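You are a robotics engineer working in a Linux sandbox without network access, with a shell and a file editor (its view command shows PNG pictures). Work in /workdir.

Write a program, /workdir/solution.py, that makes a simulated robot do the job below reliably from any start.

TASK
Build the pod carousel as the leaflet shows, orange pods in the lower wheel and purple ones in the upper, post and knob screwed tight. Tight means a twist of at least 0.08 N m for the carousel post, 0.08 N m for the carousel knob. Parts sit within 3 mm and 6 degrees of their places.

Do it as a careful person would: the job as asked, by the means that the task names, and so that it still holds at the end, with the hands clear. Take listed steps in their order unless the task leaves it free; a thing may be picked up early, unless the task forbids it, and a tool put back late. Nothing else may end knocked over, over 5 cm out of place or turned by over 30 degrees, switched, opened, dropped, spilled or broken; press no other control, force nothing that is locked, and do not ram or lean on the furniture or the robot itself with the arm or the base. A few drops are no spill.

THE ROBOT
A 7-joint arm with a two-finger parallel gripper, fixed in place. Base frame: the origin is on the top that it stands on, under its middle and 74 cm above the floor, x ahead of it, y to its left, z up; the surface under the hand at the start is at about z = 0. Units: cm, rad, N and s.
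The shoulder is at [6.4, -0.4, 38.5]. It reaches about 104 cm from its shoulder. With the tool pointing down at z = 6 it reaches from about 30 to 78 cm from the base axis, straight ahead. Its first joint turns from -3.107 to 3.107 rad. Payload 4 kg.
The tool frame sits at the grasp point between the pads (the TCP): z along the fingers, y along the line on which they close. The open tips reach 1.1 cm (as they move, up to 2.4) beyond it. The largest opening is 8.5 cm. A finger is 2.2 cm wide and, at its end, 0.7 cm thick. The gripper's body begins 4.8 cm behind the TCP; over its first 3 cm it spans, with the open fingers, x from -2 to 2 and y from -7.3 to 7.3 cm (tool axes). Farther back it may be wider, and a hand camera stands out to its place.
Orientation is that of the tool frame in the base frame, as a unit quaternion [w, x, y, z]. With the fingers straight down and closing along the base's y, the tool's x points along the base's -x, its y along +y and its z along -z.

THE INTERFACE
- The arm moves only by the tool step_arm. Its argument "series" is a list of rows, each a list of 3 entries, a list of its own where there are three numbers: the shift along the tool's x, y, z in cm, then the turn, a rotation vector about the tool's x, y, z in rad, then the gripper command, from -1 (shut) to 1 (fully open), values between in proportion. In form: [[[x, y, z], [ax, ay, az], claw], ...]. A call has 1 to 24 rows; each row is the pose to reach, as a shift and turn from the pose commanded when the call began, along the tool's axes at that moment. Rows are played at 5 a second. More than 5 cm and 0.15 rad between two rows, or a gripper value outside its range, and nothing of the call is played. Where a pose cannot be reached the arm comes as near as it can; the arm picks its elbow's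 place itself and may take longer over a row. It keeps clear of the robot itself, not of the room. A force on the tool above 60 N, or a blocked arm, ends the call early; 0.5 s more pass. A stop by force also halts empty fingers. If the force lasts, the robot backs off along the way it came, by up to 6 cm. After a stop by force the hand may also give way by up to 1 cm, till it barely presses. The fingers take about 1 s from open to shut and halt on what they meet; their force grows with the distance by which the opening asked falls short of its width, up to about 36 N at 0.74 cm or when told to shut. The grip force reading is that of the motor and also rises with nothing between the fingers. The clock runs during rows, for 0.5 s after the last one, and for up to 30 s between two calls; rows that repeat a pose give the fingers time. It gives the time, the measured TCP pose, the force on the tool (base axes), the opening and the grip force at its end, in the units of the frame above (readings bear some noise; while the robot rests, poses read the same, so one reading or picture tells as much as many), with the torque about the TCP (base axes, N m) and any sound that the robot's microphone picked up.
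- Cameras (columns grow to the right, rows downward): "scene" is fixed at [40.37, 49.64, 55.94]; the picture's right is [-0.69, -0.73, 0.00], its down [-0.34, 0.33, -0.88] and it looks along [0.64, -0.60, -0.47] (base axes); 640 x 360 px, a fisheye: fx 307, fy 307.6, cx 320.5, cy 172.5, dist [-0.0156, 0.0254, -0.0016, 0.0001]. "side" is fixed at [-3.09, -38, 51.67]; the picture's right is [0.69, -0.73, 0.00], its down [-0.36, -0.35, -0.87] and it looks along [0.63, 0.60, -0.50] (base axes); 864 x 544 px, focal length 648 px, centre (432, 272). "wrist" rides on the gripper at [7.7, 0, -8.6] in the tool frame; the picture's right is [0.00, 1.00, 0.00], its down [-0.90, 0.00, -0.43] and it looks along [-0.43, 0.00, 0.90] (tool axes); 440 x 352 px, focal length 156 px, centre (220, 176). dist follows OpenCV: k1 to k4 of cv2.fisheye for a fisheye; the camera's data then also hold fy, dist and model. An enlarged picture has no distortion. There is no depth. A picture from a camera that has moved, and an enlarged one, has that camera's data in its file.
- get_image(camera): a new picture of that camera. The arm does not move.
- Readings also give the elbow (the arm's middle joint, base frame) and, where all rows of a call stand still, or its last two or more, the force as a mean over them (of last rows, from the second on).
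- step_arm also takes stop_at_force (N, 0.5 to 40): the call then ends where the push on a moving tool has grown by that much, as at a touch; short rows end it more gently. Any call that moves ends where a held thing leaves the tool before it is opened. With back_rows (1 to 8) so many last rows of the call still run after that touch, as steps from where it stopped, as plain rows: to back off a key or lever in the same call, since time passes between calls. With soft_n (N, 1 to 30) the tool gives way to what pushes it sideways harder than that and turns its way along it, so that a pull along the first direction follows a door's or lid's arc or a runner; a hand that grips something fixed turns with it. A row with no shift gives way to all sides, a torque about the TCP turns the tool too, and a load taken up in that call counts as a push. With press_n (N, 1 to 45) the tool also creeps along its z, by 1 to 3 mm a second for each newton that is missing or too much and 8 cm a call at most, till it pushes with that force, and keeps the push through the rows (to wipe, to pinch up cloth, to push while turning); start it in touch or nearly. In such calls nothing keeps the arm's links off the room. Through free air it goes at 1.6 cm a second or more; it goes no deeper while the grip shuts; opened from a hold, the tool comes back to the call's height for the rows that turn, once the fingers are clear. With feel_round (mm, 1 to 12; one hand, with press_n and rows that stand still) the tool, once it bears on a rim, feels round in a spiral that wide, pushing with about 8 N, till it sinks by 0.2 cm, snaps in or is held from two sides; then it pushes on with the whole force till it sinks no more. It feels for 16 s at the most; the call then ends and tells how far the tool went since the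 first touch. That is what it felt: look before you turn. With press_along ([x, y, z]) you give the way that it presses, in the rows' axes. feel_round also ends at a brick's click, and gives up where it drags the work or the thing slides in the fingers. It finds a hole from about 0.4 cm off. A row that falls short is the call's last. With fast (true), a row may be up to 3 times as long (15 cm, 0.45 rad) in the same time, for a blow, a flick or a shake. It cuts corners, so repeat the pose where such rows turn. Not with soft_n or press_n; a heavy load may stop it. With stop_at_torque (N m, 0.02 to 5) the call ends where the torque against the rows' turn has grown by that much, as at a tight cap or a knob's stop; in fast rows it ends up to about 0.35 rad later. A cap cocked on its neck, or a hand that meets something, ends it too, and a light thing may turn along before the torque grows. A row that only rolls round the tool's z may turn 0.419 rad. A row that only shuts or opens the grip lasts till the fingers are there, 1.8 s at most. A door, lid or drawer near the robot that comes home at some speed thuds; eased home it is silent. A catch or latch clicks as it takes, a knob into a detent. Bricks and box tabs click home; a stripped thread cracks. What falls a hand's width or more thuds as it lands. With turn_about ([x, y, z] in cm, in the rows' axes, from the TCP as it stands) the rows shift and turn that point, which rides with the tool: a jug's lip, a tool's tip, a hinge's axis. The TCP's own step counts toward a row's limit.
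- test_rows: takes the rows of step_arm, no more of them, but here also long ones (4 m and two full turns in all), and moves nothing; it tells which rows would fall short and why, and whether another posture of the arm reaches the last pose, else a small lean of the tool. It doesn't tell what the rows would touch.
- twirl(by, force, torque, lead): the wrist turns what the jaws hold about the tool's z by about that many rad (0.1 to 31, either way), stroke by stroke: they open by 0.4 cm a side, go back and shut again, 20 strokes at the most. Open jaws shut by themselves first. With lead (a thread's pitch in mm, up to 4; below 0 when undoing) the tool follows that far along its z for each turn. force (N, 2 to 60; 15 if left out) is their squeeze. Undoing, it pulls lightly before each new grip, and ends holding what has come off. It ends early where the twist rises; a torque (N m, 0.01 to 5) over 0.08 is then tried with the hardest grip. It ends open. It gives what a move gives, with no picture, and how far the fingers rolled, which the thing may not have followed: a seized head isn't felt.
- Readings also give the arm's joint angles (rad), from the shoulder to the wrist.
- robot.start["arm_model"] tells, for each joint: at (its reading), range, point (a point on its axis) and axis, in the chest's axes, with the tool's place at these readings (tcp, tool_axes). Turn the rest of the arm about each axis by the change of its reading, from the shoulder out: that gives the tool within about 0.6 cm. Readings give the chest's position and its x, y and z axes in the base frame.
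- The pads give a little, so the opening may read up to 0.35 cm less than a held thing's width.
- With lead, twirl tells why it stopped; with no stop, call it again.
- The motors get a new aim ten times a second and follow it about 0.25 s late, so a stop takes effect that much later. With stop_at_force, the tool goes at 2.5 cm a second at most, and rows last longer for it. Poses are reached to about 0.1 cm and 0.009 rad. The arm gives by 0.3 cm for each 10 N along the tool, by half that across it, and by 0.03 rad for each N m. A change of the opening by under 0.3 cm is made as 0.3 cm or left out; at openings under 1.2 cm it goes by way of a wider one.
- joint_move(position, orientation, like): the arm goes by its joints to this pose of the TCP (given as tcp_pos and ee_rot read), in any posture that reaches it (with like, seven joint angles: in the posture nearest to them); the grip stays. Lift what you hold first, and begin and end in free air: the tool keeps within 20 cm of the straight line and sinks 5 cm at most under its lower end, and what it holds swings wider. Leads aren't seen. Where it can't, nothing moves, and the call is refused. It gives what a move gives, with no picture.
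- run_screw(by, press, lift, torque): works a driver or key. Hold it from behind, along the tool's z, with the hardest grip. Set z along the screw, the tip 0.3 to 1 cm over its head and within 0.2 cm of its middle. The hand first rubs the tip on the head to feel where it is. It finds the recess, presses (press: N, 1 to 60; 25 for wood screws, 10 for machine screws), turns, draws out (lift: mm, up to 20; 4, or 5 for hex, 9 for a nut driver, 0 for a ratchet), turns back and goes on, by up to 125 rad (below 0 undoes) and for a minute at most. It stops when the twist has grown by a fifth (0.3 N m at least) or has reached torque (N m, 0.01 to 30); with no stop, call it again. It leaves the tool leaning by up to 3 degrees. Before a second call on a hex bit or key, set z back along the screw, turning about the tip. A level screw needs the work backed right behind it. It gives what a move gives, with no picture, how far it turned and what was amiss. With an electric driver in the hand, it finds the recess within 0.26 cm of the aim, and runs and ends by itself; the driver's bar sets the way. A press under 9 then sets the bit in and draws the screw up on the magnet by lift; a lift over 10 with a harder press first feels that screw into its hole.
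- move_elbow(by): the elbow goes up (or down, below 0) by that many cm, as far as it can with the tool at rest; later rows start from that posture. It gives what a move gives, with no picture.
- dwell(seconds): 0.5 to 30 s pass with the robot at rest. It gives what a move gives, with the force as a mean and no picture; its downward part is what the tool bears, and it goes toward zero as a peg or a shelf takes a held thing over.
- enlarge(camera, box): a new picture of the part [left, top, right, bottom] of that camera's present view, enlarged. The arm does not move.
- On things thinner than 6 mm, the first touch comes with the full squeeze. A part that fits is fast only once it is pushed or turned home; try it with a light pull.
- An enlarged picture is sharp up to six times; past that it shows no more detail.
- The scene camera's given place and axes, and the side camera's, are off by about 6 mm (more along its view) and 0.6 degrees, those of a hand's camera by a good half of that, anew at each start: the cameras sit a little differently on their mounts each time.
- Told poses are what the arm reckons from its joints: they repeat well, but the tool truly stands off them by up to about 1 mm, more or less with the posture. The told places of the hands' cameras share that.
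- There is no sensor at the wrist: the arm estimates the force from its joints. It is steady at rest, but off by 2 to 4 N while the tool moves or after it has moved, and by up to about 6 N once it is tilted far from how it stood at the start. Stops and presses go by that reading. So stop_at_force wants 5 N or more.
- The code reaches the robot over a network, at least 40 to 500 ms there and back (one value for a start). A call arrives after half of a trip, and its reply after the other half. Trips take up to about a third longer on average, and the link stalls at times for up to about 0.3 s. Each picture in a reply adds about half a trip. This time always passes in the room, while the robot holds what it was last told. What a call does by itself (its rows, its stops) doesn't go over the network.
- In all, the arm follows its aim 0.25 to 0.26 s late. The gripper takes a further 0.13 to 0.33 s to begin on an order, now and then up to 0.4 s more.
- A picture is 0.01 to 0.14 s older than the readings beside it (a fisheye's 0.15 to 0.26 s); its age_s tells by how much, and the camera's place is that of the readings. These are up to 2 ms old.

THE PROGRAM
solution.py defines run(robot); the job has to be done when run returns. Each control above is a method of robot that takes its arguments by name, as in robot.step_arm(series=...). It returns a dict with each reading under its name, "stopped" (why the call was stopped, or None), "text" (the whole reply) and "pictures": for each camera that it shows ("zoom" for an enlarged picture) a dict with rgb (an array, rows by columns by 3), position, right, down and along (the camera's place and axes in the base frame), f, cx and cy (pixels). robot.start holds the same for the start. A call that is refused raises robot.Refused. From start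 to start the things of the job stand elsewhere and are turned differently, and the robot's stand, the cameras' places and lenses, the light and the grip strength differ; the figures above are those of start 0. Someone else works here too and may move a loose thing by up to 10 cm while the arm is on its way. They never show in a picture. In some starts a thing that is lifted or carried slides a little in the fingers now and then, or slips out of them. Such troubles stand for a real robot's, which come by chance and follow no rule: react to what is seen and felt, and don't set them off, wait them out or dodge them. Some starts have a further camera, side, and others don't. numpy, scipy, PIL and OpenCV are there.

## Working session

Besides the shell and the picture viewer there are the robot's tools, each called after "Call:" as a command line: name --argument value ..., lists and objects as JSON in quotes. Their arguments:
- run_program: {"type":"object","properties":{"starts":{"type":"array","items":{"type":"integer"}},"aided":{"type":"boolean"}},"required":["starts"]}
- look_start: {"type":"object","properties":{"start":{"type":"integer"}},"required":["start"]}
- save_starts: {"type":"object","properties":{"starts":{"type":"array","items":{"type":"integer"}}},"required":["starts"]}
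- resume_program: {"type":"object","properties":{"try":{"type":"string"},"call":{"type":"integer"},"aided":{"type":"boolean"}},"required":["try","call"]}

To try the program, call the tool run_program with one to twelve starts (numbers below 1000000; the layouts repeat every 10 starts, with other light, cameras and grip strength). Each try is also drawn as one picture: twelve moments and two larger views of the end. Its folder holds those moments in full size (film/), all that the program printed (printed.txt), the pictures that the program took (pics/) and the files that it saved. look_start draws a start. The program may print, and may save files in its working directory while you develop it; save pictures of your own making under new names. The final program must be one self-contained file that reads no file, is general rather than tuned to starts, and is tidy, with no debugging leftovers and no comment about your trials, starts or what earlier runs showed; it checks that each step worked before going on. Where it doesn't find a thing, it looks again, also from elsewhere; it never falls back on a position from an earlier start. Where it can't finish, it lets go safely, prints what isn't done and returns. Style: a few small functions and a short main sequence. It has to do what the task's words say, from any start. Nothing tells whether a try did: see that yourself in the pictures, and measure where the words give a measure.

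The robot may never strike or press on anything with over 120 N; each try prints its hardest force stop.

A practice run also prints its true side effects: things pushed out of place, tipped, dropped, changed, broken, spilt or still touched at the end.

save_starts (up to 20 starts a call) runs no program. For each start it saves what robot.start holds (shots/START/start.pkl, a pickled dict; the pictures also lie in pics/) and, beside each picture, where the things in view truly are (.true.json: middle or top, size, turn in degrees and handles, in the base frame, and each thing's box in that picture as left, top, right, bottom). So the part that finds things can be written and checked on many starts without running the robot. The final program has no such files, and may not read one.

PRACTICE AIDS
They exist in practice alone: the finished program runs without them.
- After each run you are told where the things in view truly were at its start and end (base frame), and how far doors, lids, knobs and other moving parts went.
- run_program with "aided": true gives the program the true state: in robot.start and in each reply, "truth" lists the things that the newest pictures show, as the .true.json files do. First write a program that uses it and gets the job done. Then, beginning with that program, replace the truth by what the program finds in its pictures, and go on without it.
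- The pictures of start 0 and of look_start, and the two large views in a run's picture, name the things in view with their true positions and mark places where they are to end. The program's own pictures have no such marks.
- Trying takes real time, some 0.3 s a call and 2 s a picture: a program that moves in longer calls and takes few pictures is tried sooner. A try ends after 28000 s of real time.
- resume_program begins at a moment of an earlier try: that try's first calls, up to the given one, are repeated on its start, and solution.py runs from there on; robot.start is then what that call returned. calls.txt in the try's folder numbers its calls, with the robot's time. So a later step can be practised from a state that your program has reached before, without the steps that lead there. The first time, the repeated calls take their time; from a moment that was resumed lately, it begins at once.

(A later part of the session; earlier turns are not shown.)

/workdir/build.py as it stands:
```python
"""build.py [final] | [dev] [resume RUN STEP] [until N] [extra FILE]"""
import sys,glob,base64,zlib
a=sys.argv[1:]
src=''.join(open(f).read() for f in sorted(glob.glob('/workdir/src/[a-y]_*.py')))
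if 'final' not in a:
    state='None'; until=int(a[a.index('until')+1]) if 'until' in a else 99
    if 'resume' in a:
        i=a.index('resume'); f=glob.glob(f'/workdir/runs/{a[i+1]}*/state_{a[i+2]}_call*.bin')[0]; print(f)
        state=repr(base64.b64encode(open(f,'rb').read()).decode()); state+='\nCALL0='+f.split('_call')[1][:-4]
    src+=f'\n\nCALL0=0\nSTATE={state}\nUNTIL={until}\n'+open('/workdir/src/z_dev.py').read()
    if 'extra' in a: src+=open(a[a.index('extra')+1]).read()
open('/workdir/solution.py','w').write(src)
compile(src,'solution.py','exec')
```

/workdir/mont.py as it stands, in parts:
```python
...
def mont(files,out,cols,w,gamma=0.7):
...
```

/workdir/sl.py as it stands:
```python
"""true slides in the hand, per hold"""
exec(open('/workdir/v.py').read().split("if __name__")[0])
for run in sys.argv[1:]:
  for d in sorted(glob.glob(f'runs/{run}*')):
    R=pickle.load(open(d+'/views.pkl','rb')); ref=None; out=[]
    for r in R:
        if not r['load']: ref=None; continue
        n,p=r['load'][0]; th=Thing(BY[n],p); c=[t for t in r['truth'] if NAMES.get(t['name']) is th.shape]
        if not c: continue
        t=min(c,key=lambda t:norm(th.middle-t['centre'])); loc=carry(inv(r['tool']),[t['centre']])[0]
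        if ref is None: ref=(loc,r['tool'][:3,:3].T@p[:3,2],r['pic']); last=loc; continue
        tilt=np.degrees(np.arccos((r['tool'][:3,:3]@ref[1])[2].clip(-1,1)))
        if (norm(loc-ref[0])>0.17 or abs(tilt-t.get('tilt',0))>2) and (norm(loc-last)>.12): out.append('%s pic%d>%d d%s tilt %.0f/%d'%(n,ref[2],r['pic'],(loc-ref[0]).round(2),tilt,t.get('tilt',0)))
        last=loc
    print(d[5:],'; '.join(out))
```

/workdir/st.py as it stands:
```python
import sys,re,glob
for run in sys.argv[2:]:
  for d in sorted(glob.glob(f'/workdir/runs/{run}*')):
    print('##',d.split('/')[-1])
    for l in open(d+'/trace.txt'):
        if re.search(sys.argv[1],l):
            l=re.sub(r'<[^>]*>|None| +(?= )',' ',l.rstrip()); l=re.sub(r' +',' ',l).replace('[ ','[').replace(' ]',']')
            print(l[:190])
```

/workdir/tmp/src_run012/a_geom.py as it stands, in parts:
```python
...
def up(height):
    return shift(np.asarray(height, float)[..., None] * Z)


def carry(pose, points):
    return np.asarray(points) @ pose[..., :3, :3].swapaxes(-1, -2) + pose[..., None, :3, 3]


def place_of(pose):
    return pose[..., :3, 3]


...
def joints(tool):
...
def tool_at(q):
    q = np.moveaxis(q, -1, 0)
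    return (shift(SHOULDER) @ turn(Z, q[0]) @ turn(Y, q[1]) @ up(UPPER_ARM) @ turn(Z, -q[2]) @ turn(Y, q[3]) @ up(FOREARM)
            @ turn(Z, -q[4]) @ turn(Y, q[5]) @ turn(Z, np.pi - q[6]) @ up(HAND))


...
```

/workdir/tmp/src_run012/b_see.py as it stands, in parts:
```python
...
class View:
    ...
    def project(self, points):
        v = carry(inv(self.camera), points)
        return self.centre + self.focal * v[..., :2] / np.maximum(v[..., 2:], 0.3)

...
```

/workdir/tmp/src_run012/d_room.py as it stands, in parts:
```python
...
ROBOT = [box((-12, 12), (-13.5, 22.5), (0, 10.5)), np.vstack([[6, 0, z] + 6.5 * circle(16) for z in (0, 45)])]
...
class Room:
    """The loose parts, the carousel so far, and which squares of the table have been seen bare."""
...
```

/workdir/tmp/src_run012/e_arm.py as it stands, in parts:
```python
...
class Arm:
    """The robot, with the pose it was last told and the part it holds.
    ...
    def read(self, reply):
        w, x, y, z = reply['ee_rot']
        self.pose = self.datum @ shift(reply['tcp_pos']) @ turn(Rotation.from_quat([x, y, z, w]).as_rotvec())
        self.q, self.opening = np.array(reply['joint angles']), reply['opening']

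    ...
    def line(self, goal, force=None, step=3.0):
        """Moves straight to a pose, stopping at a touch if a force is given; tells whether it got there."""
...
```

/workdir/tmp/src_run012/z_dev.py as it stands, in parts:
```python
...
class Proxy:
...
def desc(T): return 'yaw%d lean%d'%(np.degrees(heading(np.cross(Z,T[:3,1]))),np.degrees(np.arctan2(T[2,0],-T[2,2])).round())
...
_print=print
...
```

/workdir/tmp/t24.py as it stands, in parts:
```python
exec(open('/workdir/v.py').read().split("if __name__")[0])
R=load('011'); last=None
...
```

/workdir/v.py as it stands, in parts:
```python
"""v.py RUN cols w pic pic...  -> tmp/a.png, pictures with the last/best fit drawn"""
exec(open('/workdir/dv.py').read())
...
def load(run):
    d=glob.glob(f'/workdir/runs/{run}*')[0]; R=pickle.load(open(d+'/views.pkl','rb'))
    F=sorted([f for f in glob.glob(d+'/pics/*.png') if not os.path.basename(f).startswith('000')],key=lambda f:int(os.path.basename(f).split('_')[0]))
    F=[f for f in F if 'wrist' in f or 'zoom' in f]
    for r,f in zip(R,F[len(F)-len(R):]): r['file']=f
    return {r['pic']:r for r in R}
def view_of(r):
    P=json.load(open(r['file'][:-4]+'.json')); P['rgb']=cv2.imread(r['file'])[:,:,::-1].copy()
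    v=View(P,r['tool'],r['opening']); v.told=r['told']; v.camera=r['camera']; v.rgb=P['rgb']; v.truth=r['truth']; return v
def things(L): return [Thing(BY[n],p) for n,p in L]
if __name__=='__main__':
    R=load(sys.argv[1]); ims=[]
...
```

Call:
resume_program --try "runs/012_start37" --call 72 --aided true

```text
start 37: the program ran to its end; ended at 159 s after 10 calls; force stops 0; side effects: car post is still touched; picture: runs/013_start37/film.png
truly, at the start (base frame, cm): carousel foot middle [52.5, 10.4, 1.4], turned -157.0 degrees; brass bearing middle [77.0, 40.5, 0.6], turned 153.0 degrees; spacer sleeve middle [42.4, -19.6, 2.2], turned -13.0 degrees; pod wheel middle [67.2, 11.3, 1.2], turned -90.0 degrees; hazelnut coffee pod middle [72.8, 29.2, 2.2], turned 165.0 degrees; hazelnut coffee pod middle [57.7, 27.5, 2.2], turned 112.0 degrees; hazelnut coffee pod middle [85.0, 16.4, 2.2], turned -154.0 degrees; hazelnut coffee pod middle [61.4, 46.1, 2.2], turned -7.0 degrees; pod wheel middle [50.9, -4.9, 1.2], turned -90.0 degrees; espresso coffee pod middle [28.9, -4.2, 2.2], turned -32.0 degrees; espresso coffee pod middle [16.4, 7.0, 2.2], turned 114.0 degrees; espresso coffee pod middle [37.6, 20.2, 2.2], turned 124.0 degrees; espresso coffee pod middle [34.9, -16.0, 2.2], turned -156.0 degrees; carousel post middle [45.3, 39.4, 1.1], turned -60.0 degrees; carousel knob middle [46.2, 22.8, 1.5], turned -170.0 degrees; carousel leaflet middle [72.3, -12.1, 13.3], turned -134.0 degrees
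truly, at the end (base frame, cm): carousel foot middle [52.5, 10.4, 1.4], turned -157.0 degrees; brass bearing middle [77.0, 40.5, 0.6], turned 153.0 degrees; spacer sleeve middle [42.4, -19.6, 2.2], turned -13.0 degrees; pod wheel middle [67.2, 11.3, 1.2], turned -90.0 degrees; hazelnut coffee pod middle [72.8, 29.2, 2.2], turned 165.0 degrees; hazelnut coffee pod middle [57.7, 27.5, 2.2], turned 112.0 degrees; hazelnut coffee pod middle [85.0, 16.4, 2.2], turned -154.0 degrees; hazelnut coffee pod middle [61.4, 46.1, 2.2], turned -7.0 degrees; pod wheel middle [50.9, -4.9, 1.2], turned -90.0 degrees; espresso coffee pod middle [28.9, -4.2, 2.2], turned -32.0 degrees; espresso coffee pod middle [16.4, 7.0, 2.2], turned 114.0 degrees; espresso coffee pod middle [37.6, 20.2, 2.2], turned 124.0 degrees; espresso coffee pod middle [34.9, -16.0, 2.2], turned -156.0 degrees; carousel post middle [45.5, 39.6, 3.7], turned 13.0 degrees; carousel knob middle [55.5, 36.5, 2.4], turned -57.0 degrees
q [ 0.36  1.14 -0.09  1.48 -0.9   0.83  2.39] yaw118 lean40 [45.68 39.26  5.33]
rise0 REFUSED [44.85 37.86  9.26] yaw-78 lean-54 [ 0.29  1.1   0.    1.77 -1.47  0.94 -0.33] it found no way there; nothing moved
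rise2 REFUSED [44.85 37.86 11.26] yaw-78 lean-54 [ 0.29  1.05  0.    1.79 -1.44  0.95 -0.37] it found no way there; nothing moved
rise5 REFUSED [44.85 37.86 14.26] yaw-78 lean-54 [ 0.29  0.98  0.    1.81 -1.41  0.96 -0.44] it found no way there; nothing moved
rise10 REFUSED [44.85 37.86 19.26] yaw-78 lean-54 [ 0.29  0.87  0.    1.82 -1.34  0.97 -0.55] it found no way there; nothing moved
rise15 REFUSED [44.85 37.86 24.26] yaw-78 lean-54 [ 0.29  0.76  0.    1.82 -1.27  1.   -0.68] it found no way there; nothing moved
down10 REFUSED [44.85 37.86 19.26] yaw-78 lean-54 [ 0.29  0.87  0.    1.82 -1.34  0.97 -0.55] it found no way there; nothing moved
down5 REFUSED [44.85 37.86 14.26] yaw-78 lean-54 [ 0.29  0.98  0.    1.81 -1.41  0.96 -0.44] it found no way there; nothing moved
down2 REFUSED [44.85 37.86 11.26] yaw-78 lean-54 [ 0.29  1.05  0.    1.79 -1.44  0.95 -0.37] it found no way there; nothing moved
down0 REFUSED [44.85 37.86  9.26] yaw-78 lean-54 [ 0.29  1.1   0.    1.77 -1.47  0.94 -0.33] it found no way there; nothing moved
home0 OK [45.68 39.26  5.33] yaw118 lean40 [ 0.42  1.14  0.    1.48 -0.98  0.88  2.44] -> [ 0.38  1.14 -0.06  1.48 -0.92  0.84  2.4 ] None
```

```bash
cd /workdir && cat > tmp/x1.py <<'E'

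def run(robot):
    P=Proxy(robot); arm=Arm(P,Room([],None)); arm.claw=-1.0
    def tryq(q,tag):
        pose=tool_at(np.array(q,float)); x,y,z,w=Rotation.from_matrix(pose[:3,:3]).as_quat().tolist()
        try:
            r=robot.joint_move(position=place_of(pose).tolist(),orientation=[w,x,y,z],like=list(map(float,q))); arm.read(r); arm.aim=arm.pose
            _print(tag,'OK',pose[:3,3],desc(pose),np.array(q),r['stopped']); return True
        except robot.Refused as e:
            _print(tag,'REFUSED',pose[:3,3],desc(pose),np.array(q)); return False
    g=np.array([0.295,1.096,0,1.774,-1.465,0.944,-0.335]); goal=tool_at(g); home=arm.pose
    for rise in (3,6,10,15):
        arm.line(up(rise)@home)
        if tryq(joints(up(rise)@goal),'both up %d'%rise): break
    else:
        q0=joints(arm.aim); q1=joints(up(15)@goal)
        for s in (.25,.5,.75,1): tryq(q0+(q1-q0)*s,'share %.2f'%s)
        tryq(q0,'back')
        for s in (1,.9,.8,.7,.6,.5,.4):
            if tryq(q0+(q1-q0)*s,'direct %.2f'%s): break
E
python build.py dev extra tmp/x1.py
```

```text
(no output)
```

Call:
resume_program --try "runs/012_start37" --call 72

```text
start 37: the program ran to its end; ended at 174 s after 14 calls; force stops 0; side effects: car post is still touched; picture: runs/014_start37/film.png
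truly, at the start (base frame, cm): carousel foot middle [52.5, 10.4, 1.4], turned -157.0 degrees; brass bearing middle [77.0, 40.5, 0.6], turned 153.0 degrees; spacer sleeve middle [42.4, -19.6, 2.2], turned -13.0 degrees; pod wheel middle [67.2, 11.3, 1.2], turned -90.0 degrees; hazelnut coffee pod middle [72.8, 29.2, 2.2], turned 165.0 degrees; hazelnut coffee pod middle [57.7, 27.5, 2.2], turned 112.0 degrees; hazelnut coffee pod middle [85.0, 16.4, 2.2], turned -154.0 degrees; hazelnut coffee pod middle [61.4, 46.1, 2.2], turned -7.0 degrees; pod wheel middle [50.9, -4.9, 1.2], turned -90.0 degrees; espresso coffee pod middle [28.9, -4.2, 2.2], turned -32.0 degrees; espresso coffee pod middle [16.4, 7.0, 2.2], turned 114.0 degrees; espresso coffee pod middle [37.6, 20.2, 2.2], turned 124.0 degrees; espresso coffee pod middle [34.9, -16.0, 2.2], turned -156.0 degrees; carousel post middle [45.3, 39.4, 1.1], turned -60.0 degrees; carousel knob middle [46.2, 22.8, 1.5], turned -170.0 degrees; carousel leaflet middle [72.3, -12.1, 13.3], turned -134.0 degrees
truly, at the end (base frame, cm): carousel foot middle [52.5, 10.4, 1.4], turned -157.0 degrees; brass bearing middle [77.0, 40.5, 0.6], turned 153.0 degrees; spacer sleeve middle [42.4, -19.6, 2.2], turned -13.0 degrees; pod wheel middle [67.2, 11.3, 1.2], turned -90.0 degrees; hazelnut coffee pod middle [72.8, 29.2, 2.2], turned 165.0 degrees; hazelnut coffee pod middle [57.7, 27.5, 2.2], turned 112.0 degrees; hazelnut coffee pod middle [85.0, 16.4, 2.2], turned -154.0 degrees; hazelnut coffee pod middle [61.4, 46.1, 2.2], turned -7.0 degrees; pod wheel middle [50.9, -4.9, 1.2], turned -90.0 degrees; espresso coffee pod middle [28.9, -4.2, 2.2], turned -32.0 degrees; espresso coffee pod middle [16.4, 7.0, 2.2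], turned 114.0 degrees; espresso coffee pod middle [37.6, 20.2, 2.2], turned 124.0 degrees; espresso coffee pod middle [34.9, -16.0, 2.2], turned -156.0 degrees; carousel post middle [44.5, 39.5, 24.0], turned -93.0 degrees; carousel knob middle [55.5, 36.5, 2.4], turned -57.0 degrees
both up 3 REFUSED [44.85 37.86 12.26] yaw-78 lean-54 [ 0.29  1.03  0.    1.8  -1.43  0.95 -0.39]
both up 6 REFUSED [44.85 37.86 15.26] yaw-78 lean-54 [ 0.29  0.96  0.    1.81 -1.39  0.96 -0.46]
both up 10 REFUSED [44.85 37.86 19.26] yaw-78 lean-54 [ 0.29  0.87  0.    1.82 -1.34  0.97 -0.55]
both up 15 REFUSED [44.85 37.86 24.26] yaw-78 lean-54 [ 0.29  0.76  0.    1.82 -1.27  1.   -0.68]
share 0.25 OK [45.04 39.12 21.34] yaw79 lean34 [ 0.39  0.83  0.    1.58 -0.94  1.03  1.47] None
share 0.50 OK [44.71 38.87 22.36] yaw20 lean0 [ 0.36  0.81  0.    1.66 -1.05  1.02  0.75] None
share 0.75 OK [44.66 38.47 23.35] yaw-41 lean-41 [ 0.33  0.78  0.    1.74 -1.16  1.01  0.03] None
share 1.00 OK [44.85 37.86 24.26] yaw-78 lean-54 [ 0.29  0.76  0.    1.82 -1.27  1.   -0.68] None
back REFUSED [45.68 39.26 20.33] yaw118 lean40 [ 0.42  0.85  0.    1.51 -0.84  1.04  2.18]
direct 1.00 OK [44.85 37.86 24.26] yaw-78 lean-54 [ 0.29  0.76  0.    1.82 -1.27  1.   -0.68] None
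```

View /workdir/runs/012_start34/film.png

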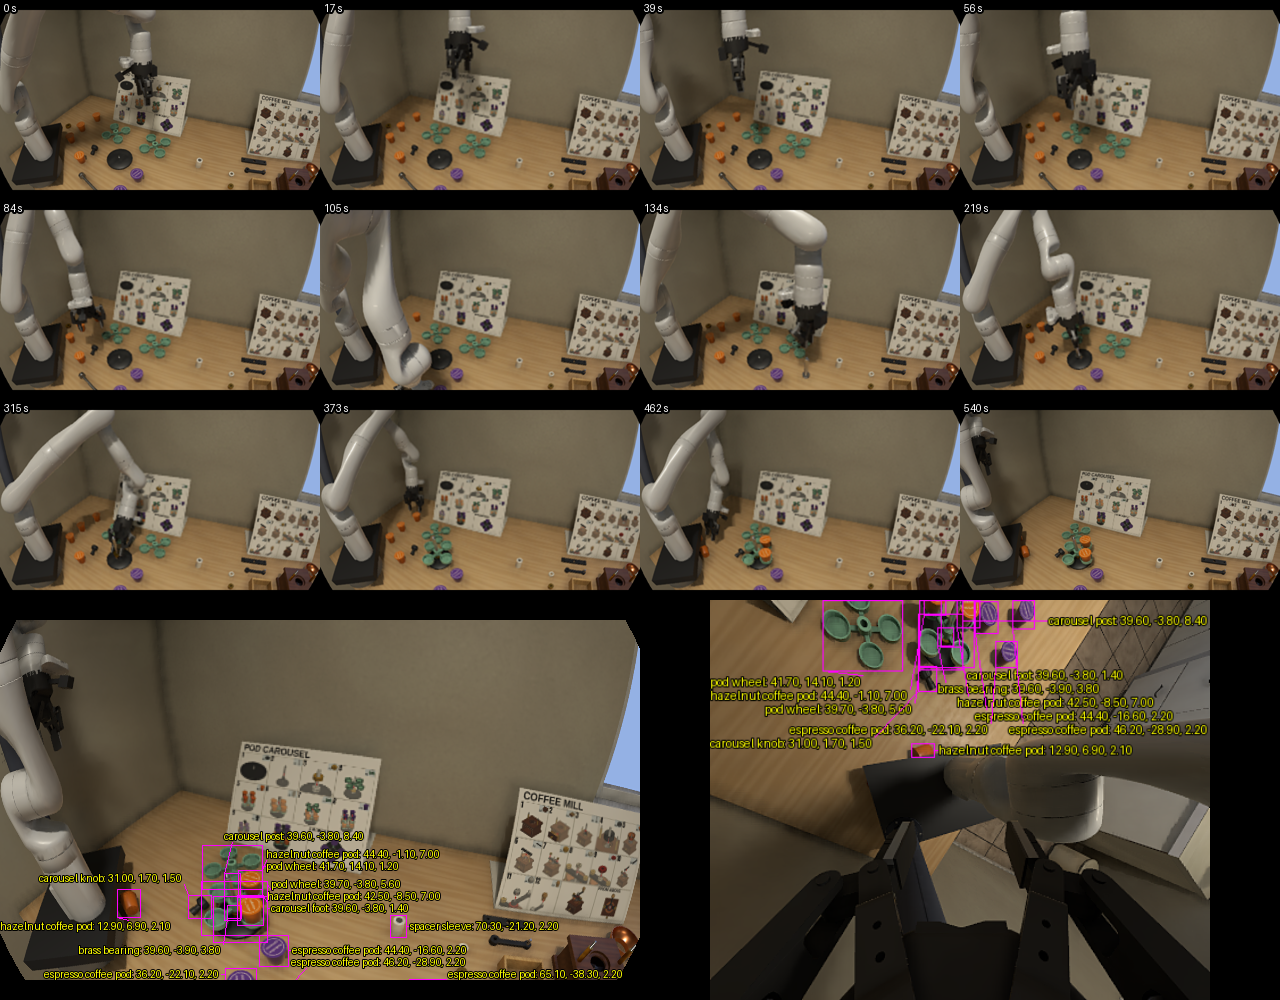

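```bash
cd /workdir && python st.py 'TRUTH|PRINT|advance|= plan_grasp|left the|= search|stopped.*60' 012_start34 | sed -n 14,75p
```

```text
85 275 = plan_grasp ([13.43 30.91 2.66] yaw3 lean-40, 5.40)
90 285 = plan_grasp ([13.4 31.07 2.66] yaw4 lean-40, 5.40)
111 323 ======== advance 3 wheel cpu 20
111 323 = search 
111 323 = plan_grasp ([58.44 -2.51 3.67] yaw-45 lean-30, 4.40)
116 330 = plan_grasp ([58.5 -2.54 3.67] yaw-44 lean-30, 4.40)
134 363 ======== advance 4 orange pod cpu 22
134 363 = search 
134 363 = plan_grasp ([32.57 31.56 4.73] yaw59 lean-10, 6.40)
139 370 = plan_grasp ([32.57 31.42 4.73] yaw54 lean-10, 6.40)
155 394 ======== advance 5 orange pod cpu 24
155 394 = search 
155 394 = plan_grasp ([22.62 24.97 4.68] yaw38 lean-20, 6.40)
160 401 = plan_grasp ([22.41 25.16 4.6] yaw81 lean-30, 6.40)
163 404 = plan_grasp ([22.41 24.96 4.68] yaw66 lean-20, 6.40)
166 407 = plan_grasp ([22.46 24.95 4.68] yaw66 lean-20, 6.40)
183 435 ======== advance 6 orange pod cpu 27
183 435 = search 
183 435 = plan_grasp ([22.04 1.31 4.5] yaw57 lean-40, 6.40)
187 440 = plan_grasp ([21.86 1.33 4.5] yaw61 lean-40, 6.40)
192 449 TRUTH hazelnut coffee pod [22.9, 6.6, 2.1] tilt 81 nearest known [21.6, 0.7, 2.2]
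192 449 TRUTH carousel knob [29.4, 3.8, 1.5] tilt 78 nearest known [28.4, 4.6, 1.5]
192 449 . step_ p [21.85 1.33 12.06] F [0.1 0.3 1.2] o 4.51 g 0.7 stopped in row 2: the held thing left the tool; the commanded pose is now the measured one ## stopped in row 2: the held thi
192 449 !! bring Dropped the orange pod left the fingers
192 449 !! mount Dropped the orange pod left the fingers
192 449 PRINT Trying again: the orange pod left the fingers
192 449 ======== advance 6 orange pod cpu 28
192 449 = search 
192 449 = plan_grasp ([16.4 16.75 4.6] yaw32 lean-30, 6.40)
193 452 TRUTH hazelnut coffee pod [12.9, 6.9, 2.1] tilt 82 nearest known [15.9, 16.4, 2.2]
193 452 TRUTH carousel knob [31.0, 1.7, 1.5] tilt 77 nearest known [29.4, 3.8, 1.5]
196 453 = plan_grasp ([16.29 16.75 4.6] yaw32 lean-30, 6.40)
197 456 TRUTH hazelnut coffee pod [7.6, 20.1, 2.2] tilt 0 nearest known [15.9, 16.4, 2.2]
201 463 PRINT Trying again: the fingers missed the orange pod
201 463 ======== advance 6 orange pod cpu 28
201 463 = search 
201 463 = plan_grasp ([16.49 16.68 4.5] yaw17 lean-40, 6.40)
210 472 = search 
210 472 = plan_grasp ( , )
213 476 = plan_grasp ( , )
221 488 = plan_grasp ( , )
227 503 = plan_grasp ( , )
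231 515 = plan_grasp ( , )
235 526 PRINT Trying again: a move was refused
235 526 ======== advance 6 orange pod cpu 35
235 526 = search 
235 526 = plan_grasp ( , )
236 526 PRINT Trying again: a move was refused
236 526 ======== advance 6 orange pod cpu 36
236 526 = search 
236 526 = plan_grasp ( , )
237 526 PRINT Trying again: a move was refused
237 526 ======== advance 6 orange pod cpu 37
237 526 = search 
237 526 = plan_grasp ( , )
238 526 PRINT Trying again: a move was refused
238 526 ======== advance 6 orange pod cpu 38
238 526 = search 
238 526 = plan_grasp ( , )
239 526 PRINT Trying again: a move was refused
239 526 ======== advance 6 orange pod cpu 39
239 526 = search 
```

```bash
cd /workdir && export OMP_NUM_THREADS=1 && cat > tmp/t31.py <<'E'
exec(open('/workdir/v.py').read().split("if __name__")[0])
def wire(im,v,B,k,col):
    for a in B:
        for b in B:
            if (abs(a-b)>1e-6).sum()==1:
                P=np.linspace(a,b,30); z=carry(inv(v.camera),P)[:,2]; u=((v.project(P[z>3])+.5)*k).astype(np.int32)
                if len(u)>1: cv2.polylines(im,[u],False,col,1,cv2.LINE_AA)
if __name__=='__main__':
  R=load('012_start34'); ims=[]
  for n in sorted(R)[-14:]:
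    r=R[n]; v=view_of(r)
    if v.size[1]!=440 or v.focal>200: continue
    im=cv2.resize((255*(v.rgb[:,:,::-1]/255)**.6).astype(np.uint8),None,fx=2,fy=2); wire(im,v,ROBOT[0],2,(0,0,255)); cv2.putText(im,str(n),(5,40),0,1.4,(0,255,255),3); ims.append(im)
  mont(ims[:6],'tmp/a.png',3,560)
E
python tmp/t31.py
```

```text
(no output)
```

View /workdir/tmp/a.png

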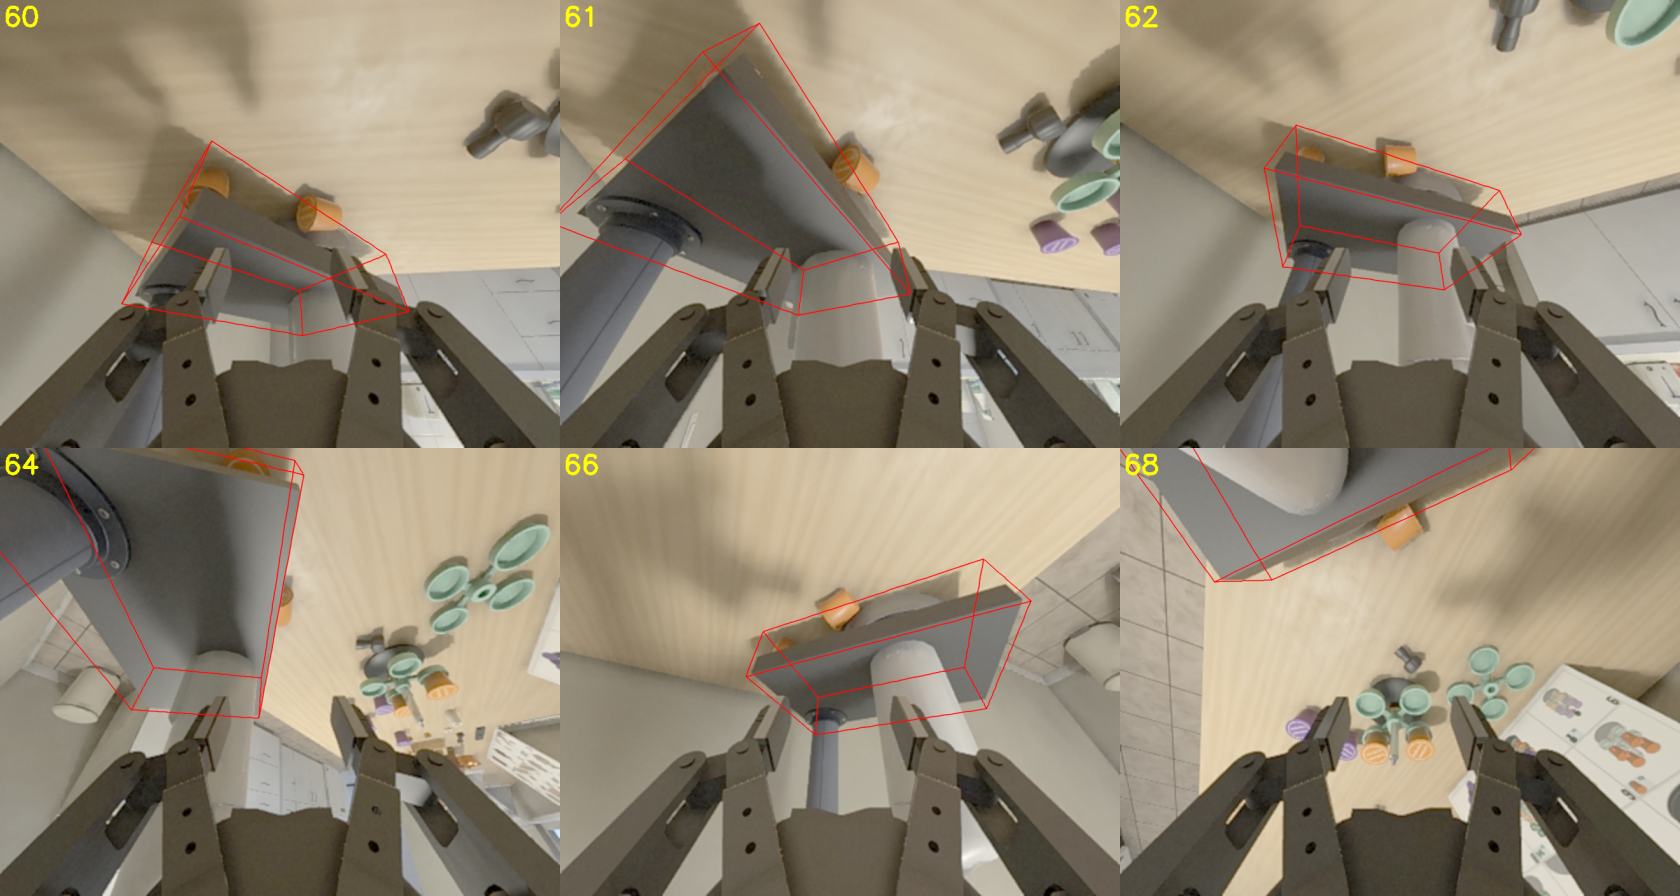

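```bash
cd /workdir && grep -n "advance 9" runs/012_start33/trace.txt | head -2; awk '/advance 8/{f=1} f' runs/012_start33/trace.txt | cut -c1-210 | head -120
```

```text
519:271 562  ======== advance 9 wheel cpu 34
563:294 604  ======== advance 9 wheel cpu 37
240 517  ======== advance 8 sleeve cpu 32
240 517  in_the_way
240 517  take sleeve None
240 517   search sleeve
240 517   = search <sleeve [ 33.46 -10.38   2.2 ] m0.58> 
240 517   plan_grasp <sleeve [ 33.46 -10.38   2.2 ] m0.58> 6
240 517   = plan_grasp ([ 34.04 -10.1    3.93] yaw26 lean-30, 4.20) 
241 520   TRUTH nylon bush [20.2, -20.2, 0.5] tilt 0 nearest known None
241 520   . joint  p [ 33.97 -10.1   10.91] F [ 1.7 -0.4  0.1] o 5.62 g 0.0 
242 522   . step_  p [ 34.   -10.1   10.92] F [ 1.5 -0.3  0. ] o 4.21 g 0.0 
242 522   confirm <sleeve [ 33.46 -10.38   2.2 ] m0.58>
244 522   = confirm <sleeve [ 33.55 -10.2    2.2 ] m0.54> pic79 m0.54 err[ 0.05 -0.   -0.  ] tilt 0/0
244 522   plan_grasp <sleeve [ 33.55 -10.2    2.2 ] m0.54> 6
244 522   = plan_grasp ([34.13 -9.91  3.93] yaw26 lean-30, 4.20) 
245 524   . step_ stop_at_force=7 p [34.06 -9.95  7.9 ] F [0.3 0.6 1.9] o 4.21 g 0.1 
246 527   . step_ stop_at_force=7 p [34.17 -9.93  3.87] F [ 2.1 -0.2  1.1] o 4.21 g 0.1 
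247 528   . step_  p [34.16 -9.93  3.89] F [ 1.9 -0.3  1.2] o 2.41 g 41.0 
248 529   . step_  p [34.11 -9.9   6.49] F [ 1.7 -0.1 -0.5] o 2.41 g 41.0 
248 529  mount
248 529   bring
249 530    . step_  p [34.09 -9.94 11.98] F [ 2.3 -0.8  0.1] o 2.41 g 41.0 
250 532    . joint  p [41.58 -5.82 12.27] F [ 0.1 -0.4 -0.8] o 2.41 g 40.5 
251 535    . joint  p [44.81  8.97 12.02] F [ 1.1 -1.1  0.8] o 2.41 g 41.0 
252 536    . step_  p [44.78  8.9   9.89] F [ 2.4 -1.5  0.6] o 2.41 g 40.9 
253 537    . step_  p [44.79  8.91 18.03] F [ 1.7  0.7 -0.4] o 2.41 g 40.6 
254 539    . joint  p [51.64 21.06 20.34] F [ 1.3 -1.2 -0.1] o 2.41 g 40.9 
254 539   = bring ([52.16 20.57  6.85] yaw30 lean180, False) 
254 539   check_hold
255 539   = check_hold None pic80 m0.51 hold [ 0.28 -0.    1.82] axis [-0.5   0.   -0.87] err[ 0.01  0.09 -0.05] tilt 0/0
255 539   carousel_in_place
256 539   = carousel_in_place True pic81 m0.55 [52.16 20.57] err[ 0.06 -0.13  0.  ] tilt 0/0 err[ 0.06 -0.03  0.05] tilt 0/0 yaw 0/0
256 539   bring
256 539   = bring ([52.16 20.57  6.85] yaw30 lean180, True) 
256 539   insert [52.16 20.57  6.85] yaw30 lean180 [0. 0. 0.]
257 541    . step_  p [51.71 21.01 19.26] F [ 1.  -1.6  0.4] o 2.41 g 40.6 
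257 541    lower [52.16 20.57  6.85] yaw30 lean180 -0.30 12
258 543     . step_ stop_at_force=12 p [51.67 21.16 17.46] F [ 1.1 -0.5  1.6] o 2.41 g 40.1 stopped in row 10: the force on the tool changed by as much as was asked; the commanded pose now lies on the row's lin
258 543    = lower 6.72 
258 543    lower [52.16 20.57  6.85] yaw30 lean180 -0.30 12
259 544     . step_ stop_at_force=12 p [51.69 21.15 17.49] F [ 0.1 -0.3  1.3] o 2.41 g 40.6 stopped in row 4: the force on the tool changed by as much as was asked; the commanded pose now lies on the row's line
259 544    = lower 6.75 
260 545    . step_  p [51.63 21.07 20.35] F [1.2 0.1 1. ] o 2.41 g 40.7 
260 545   = insert False 
260 545   check_hold
261 545   = check_hold None pic82 m0.51 hold [ 0.28 -0.    1.82] axis [-0.5   0.   -0.87] err[ 0.    0.   -0.04] tilt 0/0
261 545   carousel_in_place
262 545   = carousel_in_place True pic83 m0.56 [52.16 20.57] err[ 0.06 -0.13  0.  ] tilt 0/0 err[ 0.06 -0.03  0.05] tilt 0/0 yaw 0/0
262 545   bring
263 547    . step_  p [51.69 20.96 20.29] F [1.4 0.4 0.8] o 2.41 g 40.8 
263 547   = bring ([52.16 20.57  6.85] yaw30 lean180, True) 
263 547   insert [52.16 20.57  6.85] yaw30 lean180 [0. 0. 0.]
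264 548    . step_  p [51.6  20.94 19.26] F [2.4 0.1 0.7] o 2.41 g 41.1 
264 548    lower [52.16 20.57  6.85] yaw30 lean180 -0.30 12
265 550     . step_ stop_at_force=12 p [51.62 21.13 17.4 ] F [0.4 2.1 0.4] o 2.41 g 40.9 stopped in row 10: the force on the tool changed by as much as was asked; the commanded pose now lies on the row's line, 
265 550    = lower 6.66 
265 550    lower [52.16 20.57  6.85] yaw30 lean180 -0.30 12
266 555     . step_ stop_at_force=12 p [51.63 21.07 11.61] F [-1.8  2.9  2.8] o 2.41 g 40.0 
267 557     . step_ stop_at_force=6 p [51.66 21.08 10.68] F [-1.7  0.3  4.3] o 2.41 g 40.7 
267 557    = lower -0.06 
267 557   = insert True 
267 557   release 9.60
268 559    . step_  p [51.66 21.08 10.68] F [ 0.7 -2.1  2. ] o 3.38 g 0.1 
269 560    . step_  p [51.68 20.8  20.11] F [ 3.7 -0.4 -1.5] o 3.38 g 0.1 
269 560  inspect
269 560   locate_carousel ()
270 562    . joint  p [56.12 17.21 27.71] F [-0.1 -1.2  0.1] o 3.38 g 0.1 
271 562   = locate_carousel  pic84 m0.49 [52.09 20.55] err[-0.01 -0.05 -0.  ] tilt 0/0 err[-0.01 -0.05  0.05] tilt 0/0 yaw 0/0
271 562   shows orange pod 0.70 err[-0.23  0.15  0.01] tilt 0/0
271 562   shows orange pod 0.69 err[-0.01 -0.03  0.01] tilt 0/0
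271 562   shows orange pod 0.69 err[ 0.01 -0.15  0.01] tilt 0/0
271 562   shows orange pod 0.76 err[-0.11  0.13  0.01] tilt 0/0
271 562   shows sleeve 0.55 err[-0.01 -0.05  0.05] tilt 0/0
271 562  ======== advance 9 wheel cpu 34
271 562  in_the_way
271 562  take wheel None
271 562   search wheel
271 562   = search <wheel [67.14 18.29  1.2 ] m0.47> 
271 562   plan_grasp <wheel [67.14 18.29  1.2 ] m0.47> 6
271 562   = plan_grasp ([66.83 18.6   3.67] yaw-45 lean20, 4.40) 
272 573   . joint  p [66.83 18.64 10.67] F [ 3.1  1.  -0.1] o 3.38 g 0.1 
273 574   . step_  p [66.81 18.61 10.63] F [3.4 0.  0.2] o 4.39 g 0.0 
273 574   confirm <wheel [67.14 18.29  1.2 ] m0.47>
275 574   = confirm <wheel [67.19 18.36  1.2 ] m0.59> pic86 m0.59 err[-0.01 -0.04 -0.  ] tilt 0/0 yaw 90/0
275 574   plan_grasp <wheel [67.19 18.36  1.2 ] m0.59> 6
275 574   = plan_grasp ([66.88 18.67  3.67] yaw-45 lean20, 4.40) 
276 576   . step_ stop_at_force=7 p [66.88 18.66  7.65] F [ 1.9 -0.9  1. ] o 4.39 g 0.0 
277 579   . step_ stop_at_force=7 p [66.88 18.64  3.59] F [0.8 0.1 0.6] o 4.39 g 0.0 
278 580   . step_  p [66.88 18.64  3.62] F [0.3 0.1 1.4] o 2.81 g 40.8 
279 581   . step_  p [66.9  18.69  6.14] F [ 0.5 -1.1  1.4] o 2.81 g 40.2 
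279 581  mount
279 581   bring
280 583    . step_  p [66.83 18.67 19.93] F [ 1.2 -1.5 -1.6] o 2.81 g 40.7 
281 586    TRUTH carousel foot [51.5, 19.8, 1.4] tilt 0 nearest known [52.0, 20.8, 1.4]
281 586    TRUTH hazelnut coffee pod [39.8, -13.9, 2.2] tilt 179 nearest known [38.6, 29.1, 2.2]
281 586    TRUTH hazelnut coffee pod [28.0, 16.0, 2.1] tilt 82 nearest known [38.6, 29.1, 2.2]
281 586    TRUTH hazelnut coffee pod [40.5, 2.7, 2.1] tilt 82 nearest known [39.8, -13.9, 2.2]
281 586    TRUTH espresso coffee pod [23.7, 14.8, 2.2] tilt 0 nearest known [24.8, 15.0, 2.2]
281 586    TRUTH espresso coffee pod [35.2, -18.5, 2.2] tilt 0 nearest known [35.6, -17.7, 2.2]
281 586    . joint  p [51.9  20.87 20.15] F [ 2.  -0.1  0.2] o 2.81 g 40.7 
281 586   = bring ([52.09 20.55 11.25] yaw-179 lean180, False) 
281 586   check_hold
282 586    TRUTH hazelnut coffee pod [40.7, 1.9, 2.1] tilt 82 nearest known [40.5, 2.7, 2.1]
282 586   = check_hold None pic87 m0.28 hold [-0.34 -0.02  2.5 ] axis [ 0.17 -0.   -0.99] err[0.   0.01 0.01] tilt 10/11 yaw 2/1
282 586   carousel_in_place
283 586    TRUTH hazelnut coffee pod [53.6, 1.3, 2.2] tilt 180 nearest known [40.7, 1.9, 2.1]
283 586    TRUTH hazelnut coffee pod [43.5, -3.2, 2.1] tilt 82 nearest known [40.7, 1.9, 2.1]
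283 586   = carousel_in_place False pic88 m0.26 [52.09 20.55] err[ 0.59  0.75 -0.  ] tilt 0/0 err[0.59 0.75 0.05] tilt 0/0 yaw 0/50
283 586   locate_carousel ()
284 590    TRUTH hazelnut coffee pod [44.2, -3.9, 2.1] tilt 82 nearest known [43.5, -3.2, 2.1]
284 590    . joint  p [46.39 30.42 24.07] F [ 1.2  1.5 -0.5] o 2.81 g 41.2 
286 593    . joint  p [51.27 25.61 27.78] F [ 1.9  0.2 -1.7] o 2.81 g 40.4 
289 597    . joint  p [46.92 20.55 27.68] F [ 1.7  0.1 -0.4] o 2.81 g 40.7 
292 604    . joint  p [49.43 35.68 18.13] F [ 1.9 -0.5  0.3] o 2.81 g 40.9 
294 604   !! locate_carousel Retry the carousel was not seen
294 604  !! mount Retry the carousel was not seen
294 604  PRINT Trying again: the carousel was not seen
294 604  ======== advance 9 wheel cpu 37
294 604  mount
294 604   bring
295 606    . step_  p [49.33 35.67 19.88] F [ 2.  -0.5 -0.7] o 2.81 g 41.2 
```

View /workdir/runs/012_start33/film.png

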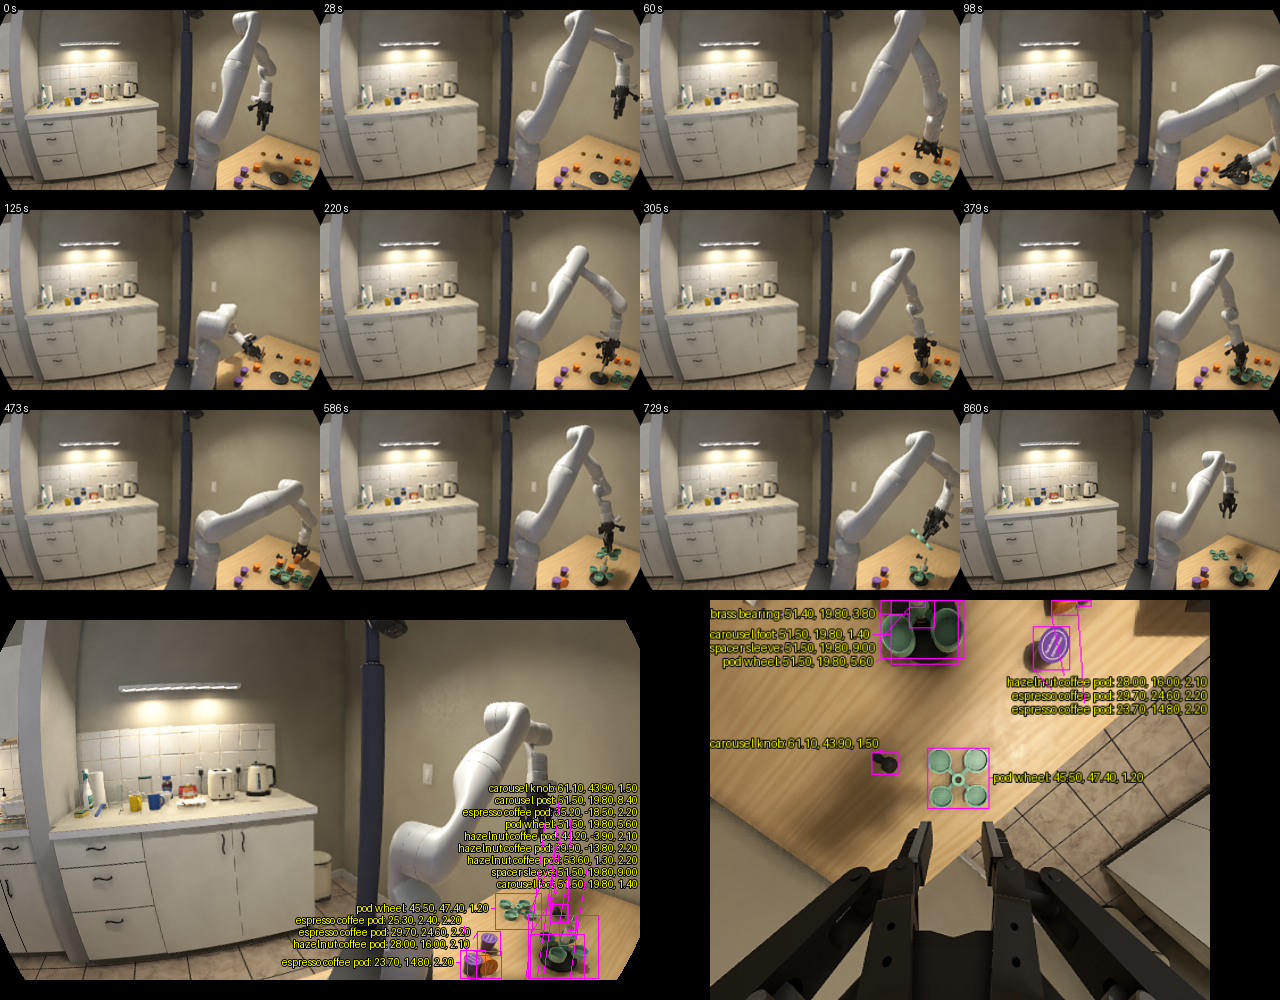

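```bash
cd /workdir && python sl.py 012 && python st.py 'TRUTH|PRINT|left the' 012_start30 012_start32 012_start35 012_start38 012_start39 012_start46 | cut -c1-150 | grep -v "!!"
```

```text
012_start30 
012_start32 
012_start33 wheel pic87>110 d[-0.02 -0.05  0.02] tilt 45/34; wheel pic87>112 d[-0.02 -0.01 -0.1 ] tilt 5/16; wheel pic87>144 d[ 0.03  0.09 -0.06] tilt 45/33; wheel pic87>146 d[ 0.03 -0.02  0.02] tilt 45/34; wheel pic87>153 d[-0.07 -0.03 -0.1 ] tilt 45/34; wheel pic87>155 d[ 0.05 -0.03  0.02] tilt 45/33; wheel pic87>188 d[ 0.11 -0.02 -0.05] tilt 20/9; wheel pic87>189 d[-0.02 -0.02 -0.  ] tilt 45/33
012_start34 
012_start35 
012_start37 
012_start38 
012_start39 
012_start41 
012_start46 wheel pic85>86 d[ 0.03 -0.12  0.12] tilt 0/0
## 012_start30
31 56 TRUTH thumb nut [22.6, -15.6, 0.7] tilt 0 nearest known 
37 69 TRUTH thumb nut [18.4, -11.3, 0.7] tilt 0 nearest known [22.6, -15.6, 0.7]
95 285 TRUTH carousel foot [52.8, 16.8, 1.4] tilt 0 nearest known [52.9, 17.2, 1.4]
281 584 TRUTH nylon bush [27.2, -20.2, 0.5] tilt 0 nearest known 
305 618 TRUTH thumb nut [22.6, -15.6, 0.7] tilt 0 nearest known [18.4, -11.3, 0.7]
314 630 TRUTH thumb nut [18.4, -11.3, 0.7] tilt 0 nearest known [22.6, -15.6, 0.7]
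349 680 TRUTH thumb nut [22.6, -15.6, 0.7] tilt 0 nearest known [18.4, -11.3, 0.7]
412 970 PRINT calls 412 pics 111 time 970.2 cpu 50
## 012_start32
47 106 TRUTH nylon bush [23.7, -16.6, 0.5] tilt 0 nearest known 
54 116 TRUTH thumb nut [19.1, -12.0, 0.7] tilt 0 nearest known 
105 315 TRUTH brass bearing [73.9, 46.8, 1.0] tilt 0 nearest known [74.1, 46.9, 0.6]
106 316 TRUTH brass bearing [73.5, 46.7, 0.6] tilt 0 nearest known [73.9, 46.8, 1.0]
106 316 . step_ p [73.88 46.41 5.69] F [-1.7 -2.2 -3.] o 0.0 g 19.2 stopped in row 1: the held thing left the tool; the commanded pose is now the meas
106 316 PRINT Trying again: the bearing left the fingers
256 587 TRUTH thumb nut [14.8, -7.8, 0.7] tilt 0 nearest known [19.1, -12.0, 0.7]
452 868 PRINT Trying again: found no hold on the knob
510 1157 TRUTH carousel foot [53.1, 22.7, 1.4] tilt 0 nearest known [52.8, 22.6, 1.4]
515 1163 PRINT calls 515 pics 149 time 1163.3 cpu 61
## 012_start35
55 130 TRUTH thumb nut [-18.4, -11.3, 0.7] tilt 0 nearest known 
137 318 PRINT Trying again: found no hold on the wheel
233 546 PRINT Trying again: found no hold on the wheel
323 761 PRINT Trying again: found no hold on the wheel
412 957 PRINT Trying again: found no hold on the wheel
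427 985 TRUTH carousel post [40.5, -42.4, 1.8] tilt 94 nearest known [-6.6, -22.1, 1.1]
428 988 TRUTH carousel post [40.5, -42.5, 1.1] tilt 94 nearest known [40.5, -42.4, 1.8]
604 1395 TRUTH nylon bush [-27.2, -20.2, 0.5] tilt 0 nearest known 
696 1543 TRUTH thumb nut [-22.6, -15.6, 0.7] tilt 0 nearest known [-18.4, -11.3, 0.7]
717 1578 TRUTH thumb nut [-18.4, -11.3, 0.7] tilt 0 nearest known [-22.6, -15.6, 0.7]
760 1644 TRUTH carousel knob [37.1, -51.3, 1.5] tilt 77 nearest known [28.4, -83.2, 1.5]
807 1906 PRINT calls 807 pics 205 time 1906.0 cpu 99
## 012_start38
47 97 TRUTH thumb nut [11.3, -11.3, 0.7] tilt 0 nearest known 
66 122 TRUTH carousel post [46.5, 48.5, 1.7] tilt 94 nearest known [28.0, 6.9, 1.1]
67 124 TRUTH carousel post [46.6, 48.5, 1.1] tilt 94 nearest known [46.5, 48.5, 1.7]
283 584 TRUTH thumb nut [15.6, -15.6, 0.7] tilt 0 nearest known [11.3, -11.3, 0.7]
343 682 TRUTH nylon bush [20.2, -20.2, 0.5] tilt 0 nearest known 
367 713 TRUTH thumb nut [11.3, -11.3, 0.7] tilt 0 nearest known [15.6, -15.6, 0.7]
397 744 TRUTH thumb nut [15.6, -15.6, 0.7] tilt 0 nearest known [11.3, -11.3, 0.7]
466 1018 PRINT calls 466 pics 130 time 1018.4 cpu 53
## 012_start39
50 114 TRUTH carousel post [25.0, 0.6, 1.1] tilt 94 nearest known [24.6, -0.2, 1.1]
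51 115 TRUTH carousel post [25.6, 1.4, 1.1] tilt 94 nearest known [25.0, 0.6, 1.1]
51 115 TRUTH carousel knob [26.9, -10.3, 1.5] tilt 77 nearest known [27.2, -9.9, 1.5]
51 115 . step_ p [25.61 -1.01 5.74] F [-0.4 -0.6 -1.1] o 0.0 g 32.4 stopped in row 1: the held thing left the tool; the commanded pose is now the meas
51 115 PRINT Trying again: the post left the fingers
80 151 TRUTH carousel post [41.5, -40.5, 1.8] tilt 94 nearest known [25.6, 1.4, 1.1]
81 153 TRUTH carousel post [41.6, -40.5, 1.1] tilt 94 nearest known [41.5, -40.5, 1.8]
93 175 TRUTH carousel post [42.0, -41.6, 1.1] tilt 94 nearest known [41.6, -40.5, 1.1]
93 175 . joint p [41.96 -40.3 6.1] F [-0.2 -4.4 -1.6] o 0.0 g 32.9 the held thing left the tool; the commanded pose is now the measured one ## stopped
93 175 PRINT Trying again: the post left the fingers
145 267 PRINT Trying again: a move was refused
146 267 PRINT Trying again: a move was refused
147 267 PRINT Trying again: a move was refused
148 267 PRINT Trying again: a move was refused
149 267 PRINT Trying again: a move was refused
150 267 PRINT Trying again: a move was refused
151 267 PRINT Trying again: a move was refused
152 267 PRINT Trying again: a move was refused
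153 267 PRINT Trying again: a move was refused
153 267 PRINT Not finished: the post could not be mounted. Not mounted: post, bearing, wheel, orange pod, orange pod, orange pod, orange pod, sleeve, 
158 277 PRINT calls 158 pics 61 time 277.4 cpu 37
## 012_start46
47 96 TRUTH thumb nut [11.3, -18.4, 0.7] tilt 0 nearest known 
60 116 PRINT Trying again: no way to put the post down
67 132 TRUTH carousel post [37.4, 37.5, 1.8] tilt 94 nearest known [31.9, -1.0, 1.1]
68 134 TRUTH carousel post [37.4, 37.5, 1.1] tilt 94 nearest known [37.4, 37.5, 1.8]
79 150 TRUTH carousel knob [42.8, 28.3, 1.5] tilt 77 nearest known [43.0, 27.8, 1.5]
318 642 TRUTH nylon bush [20.2, -27.2, 0.5] tilt 0 nearest known 
440 986 PRINT calls 440 pics 121 time 986.0 cpu 54
```

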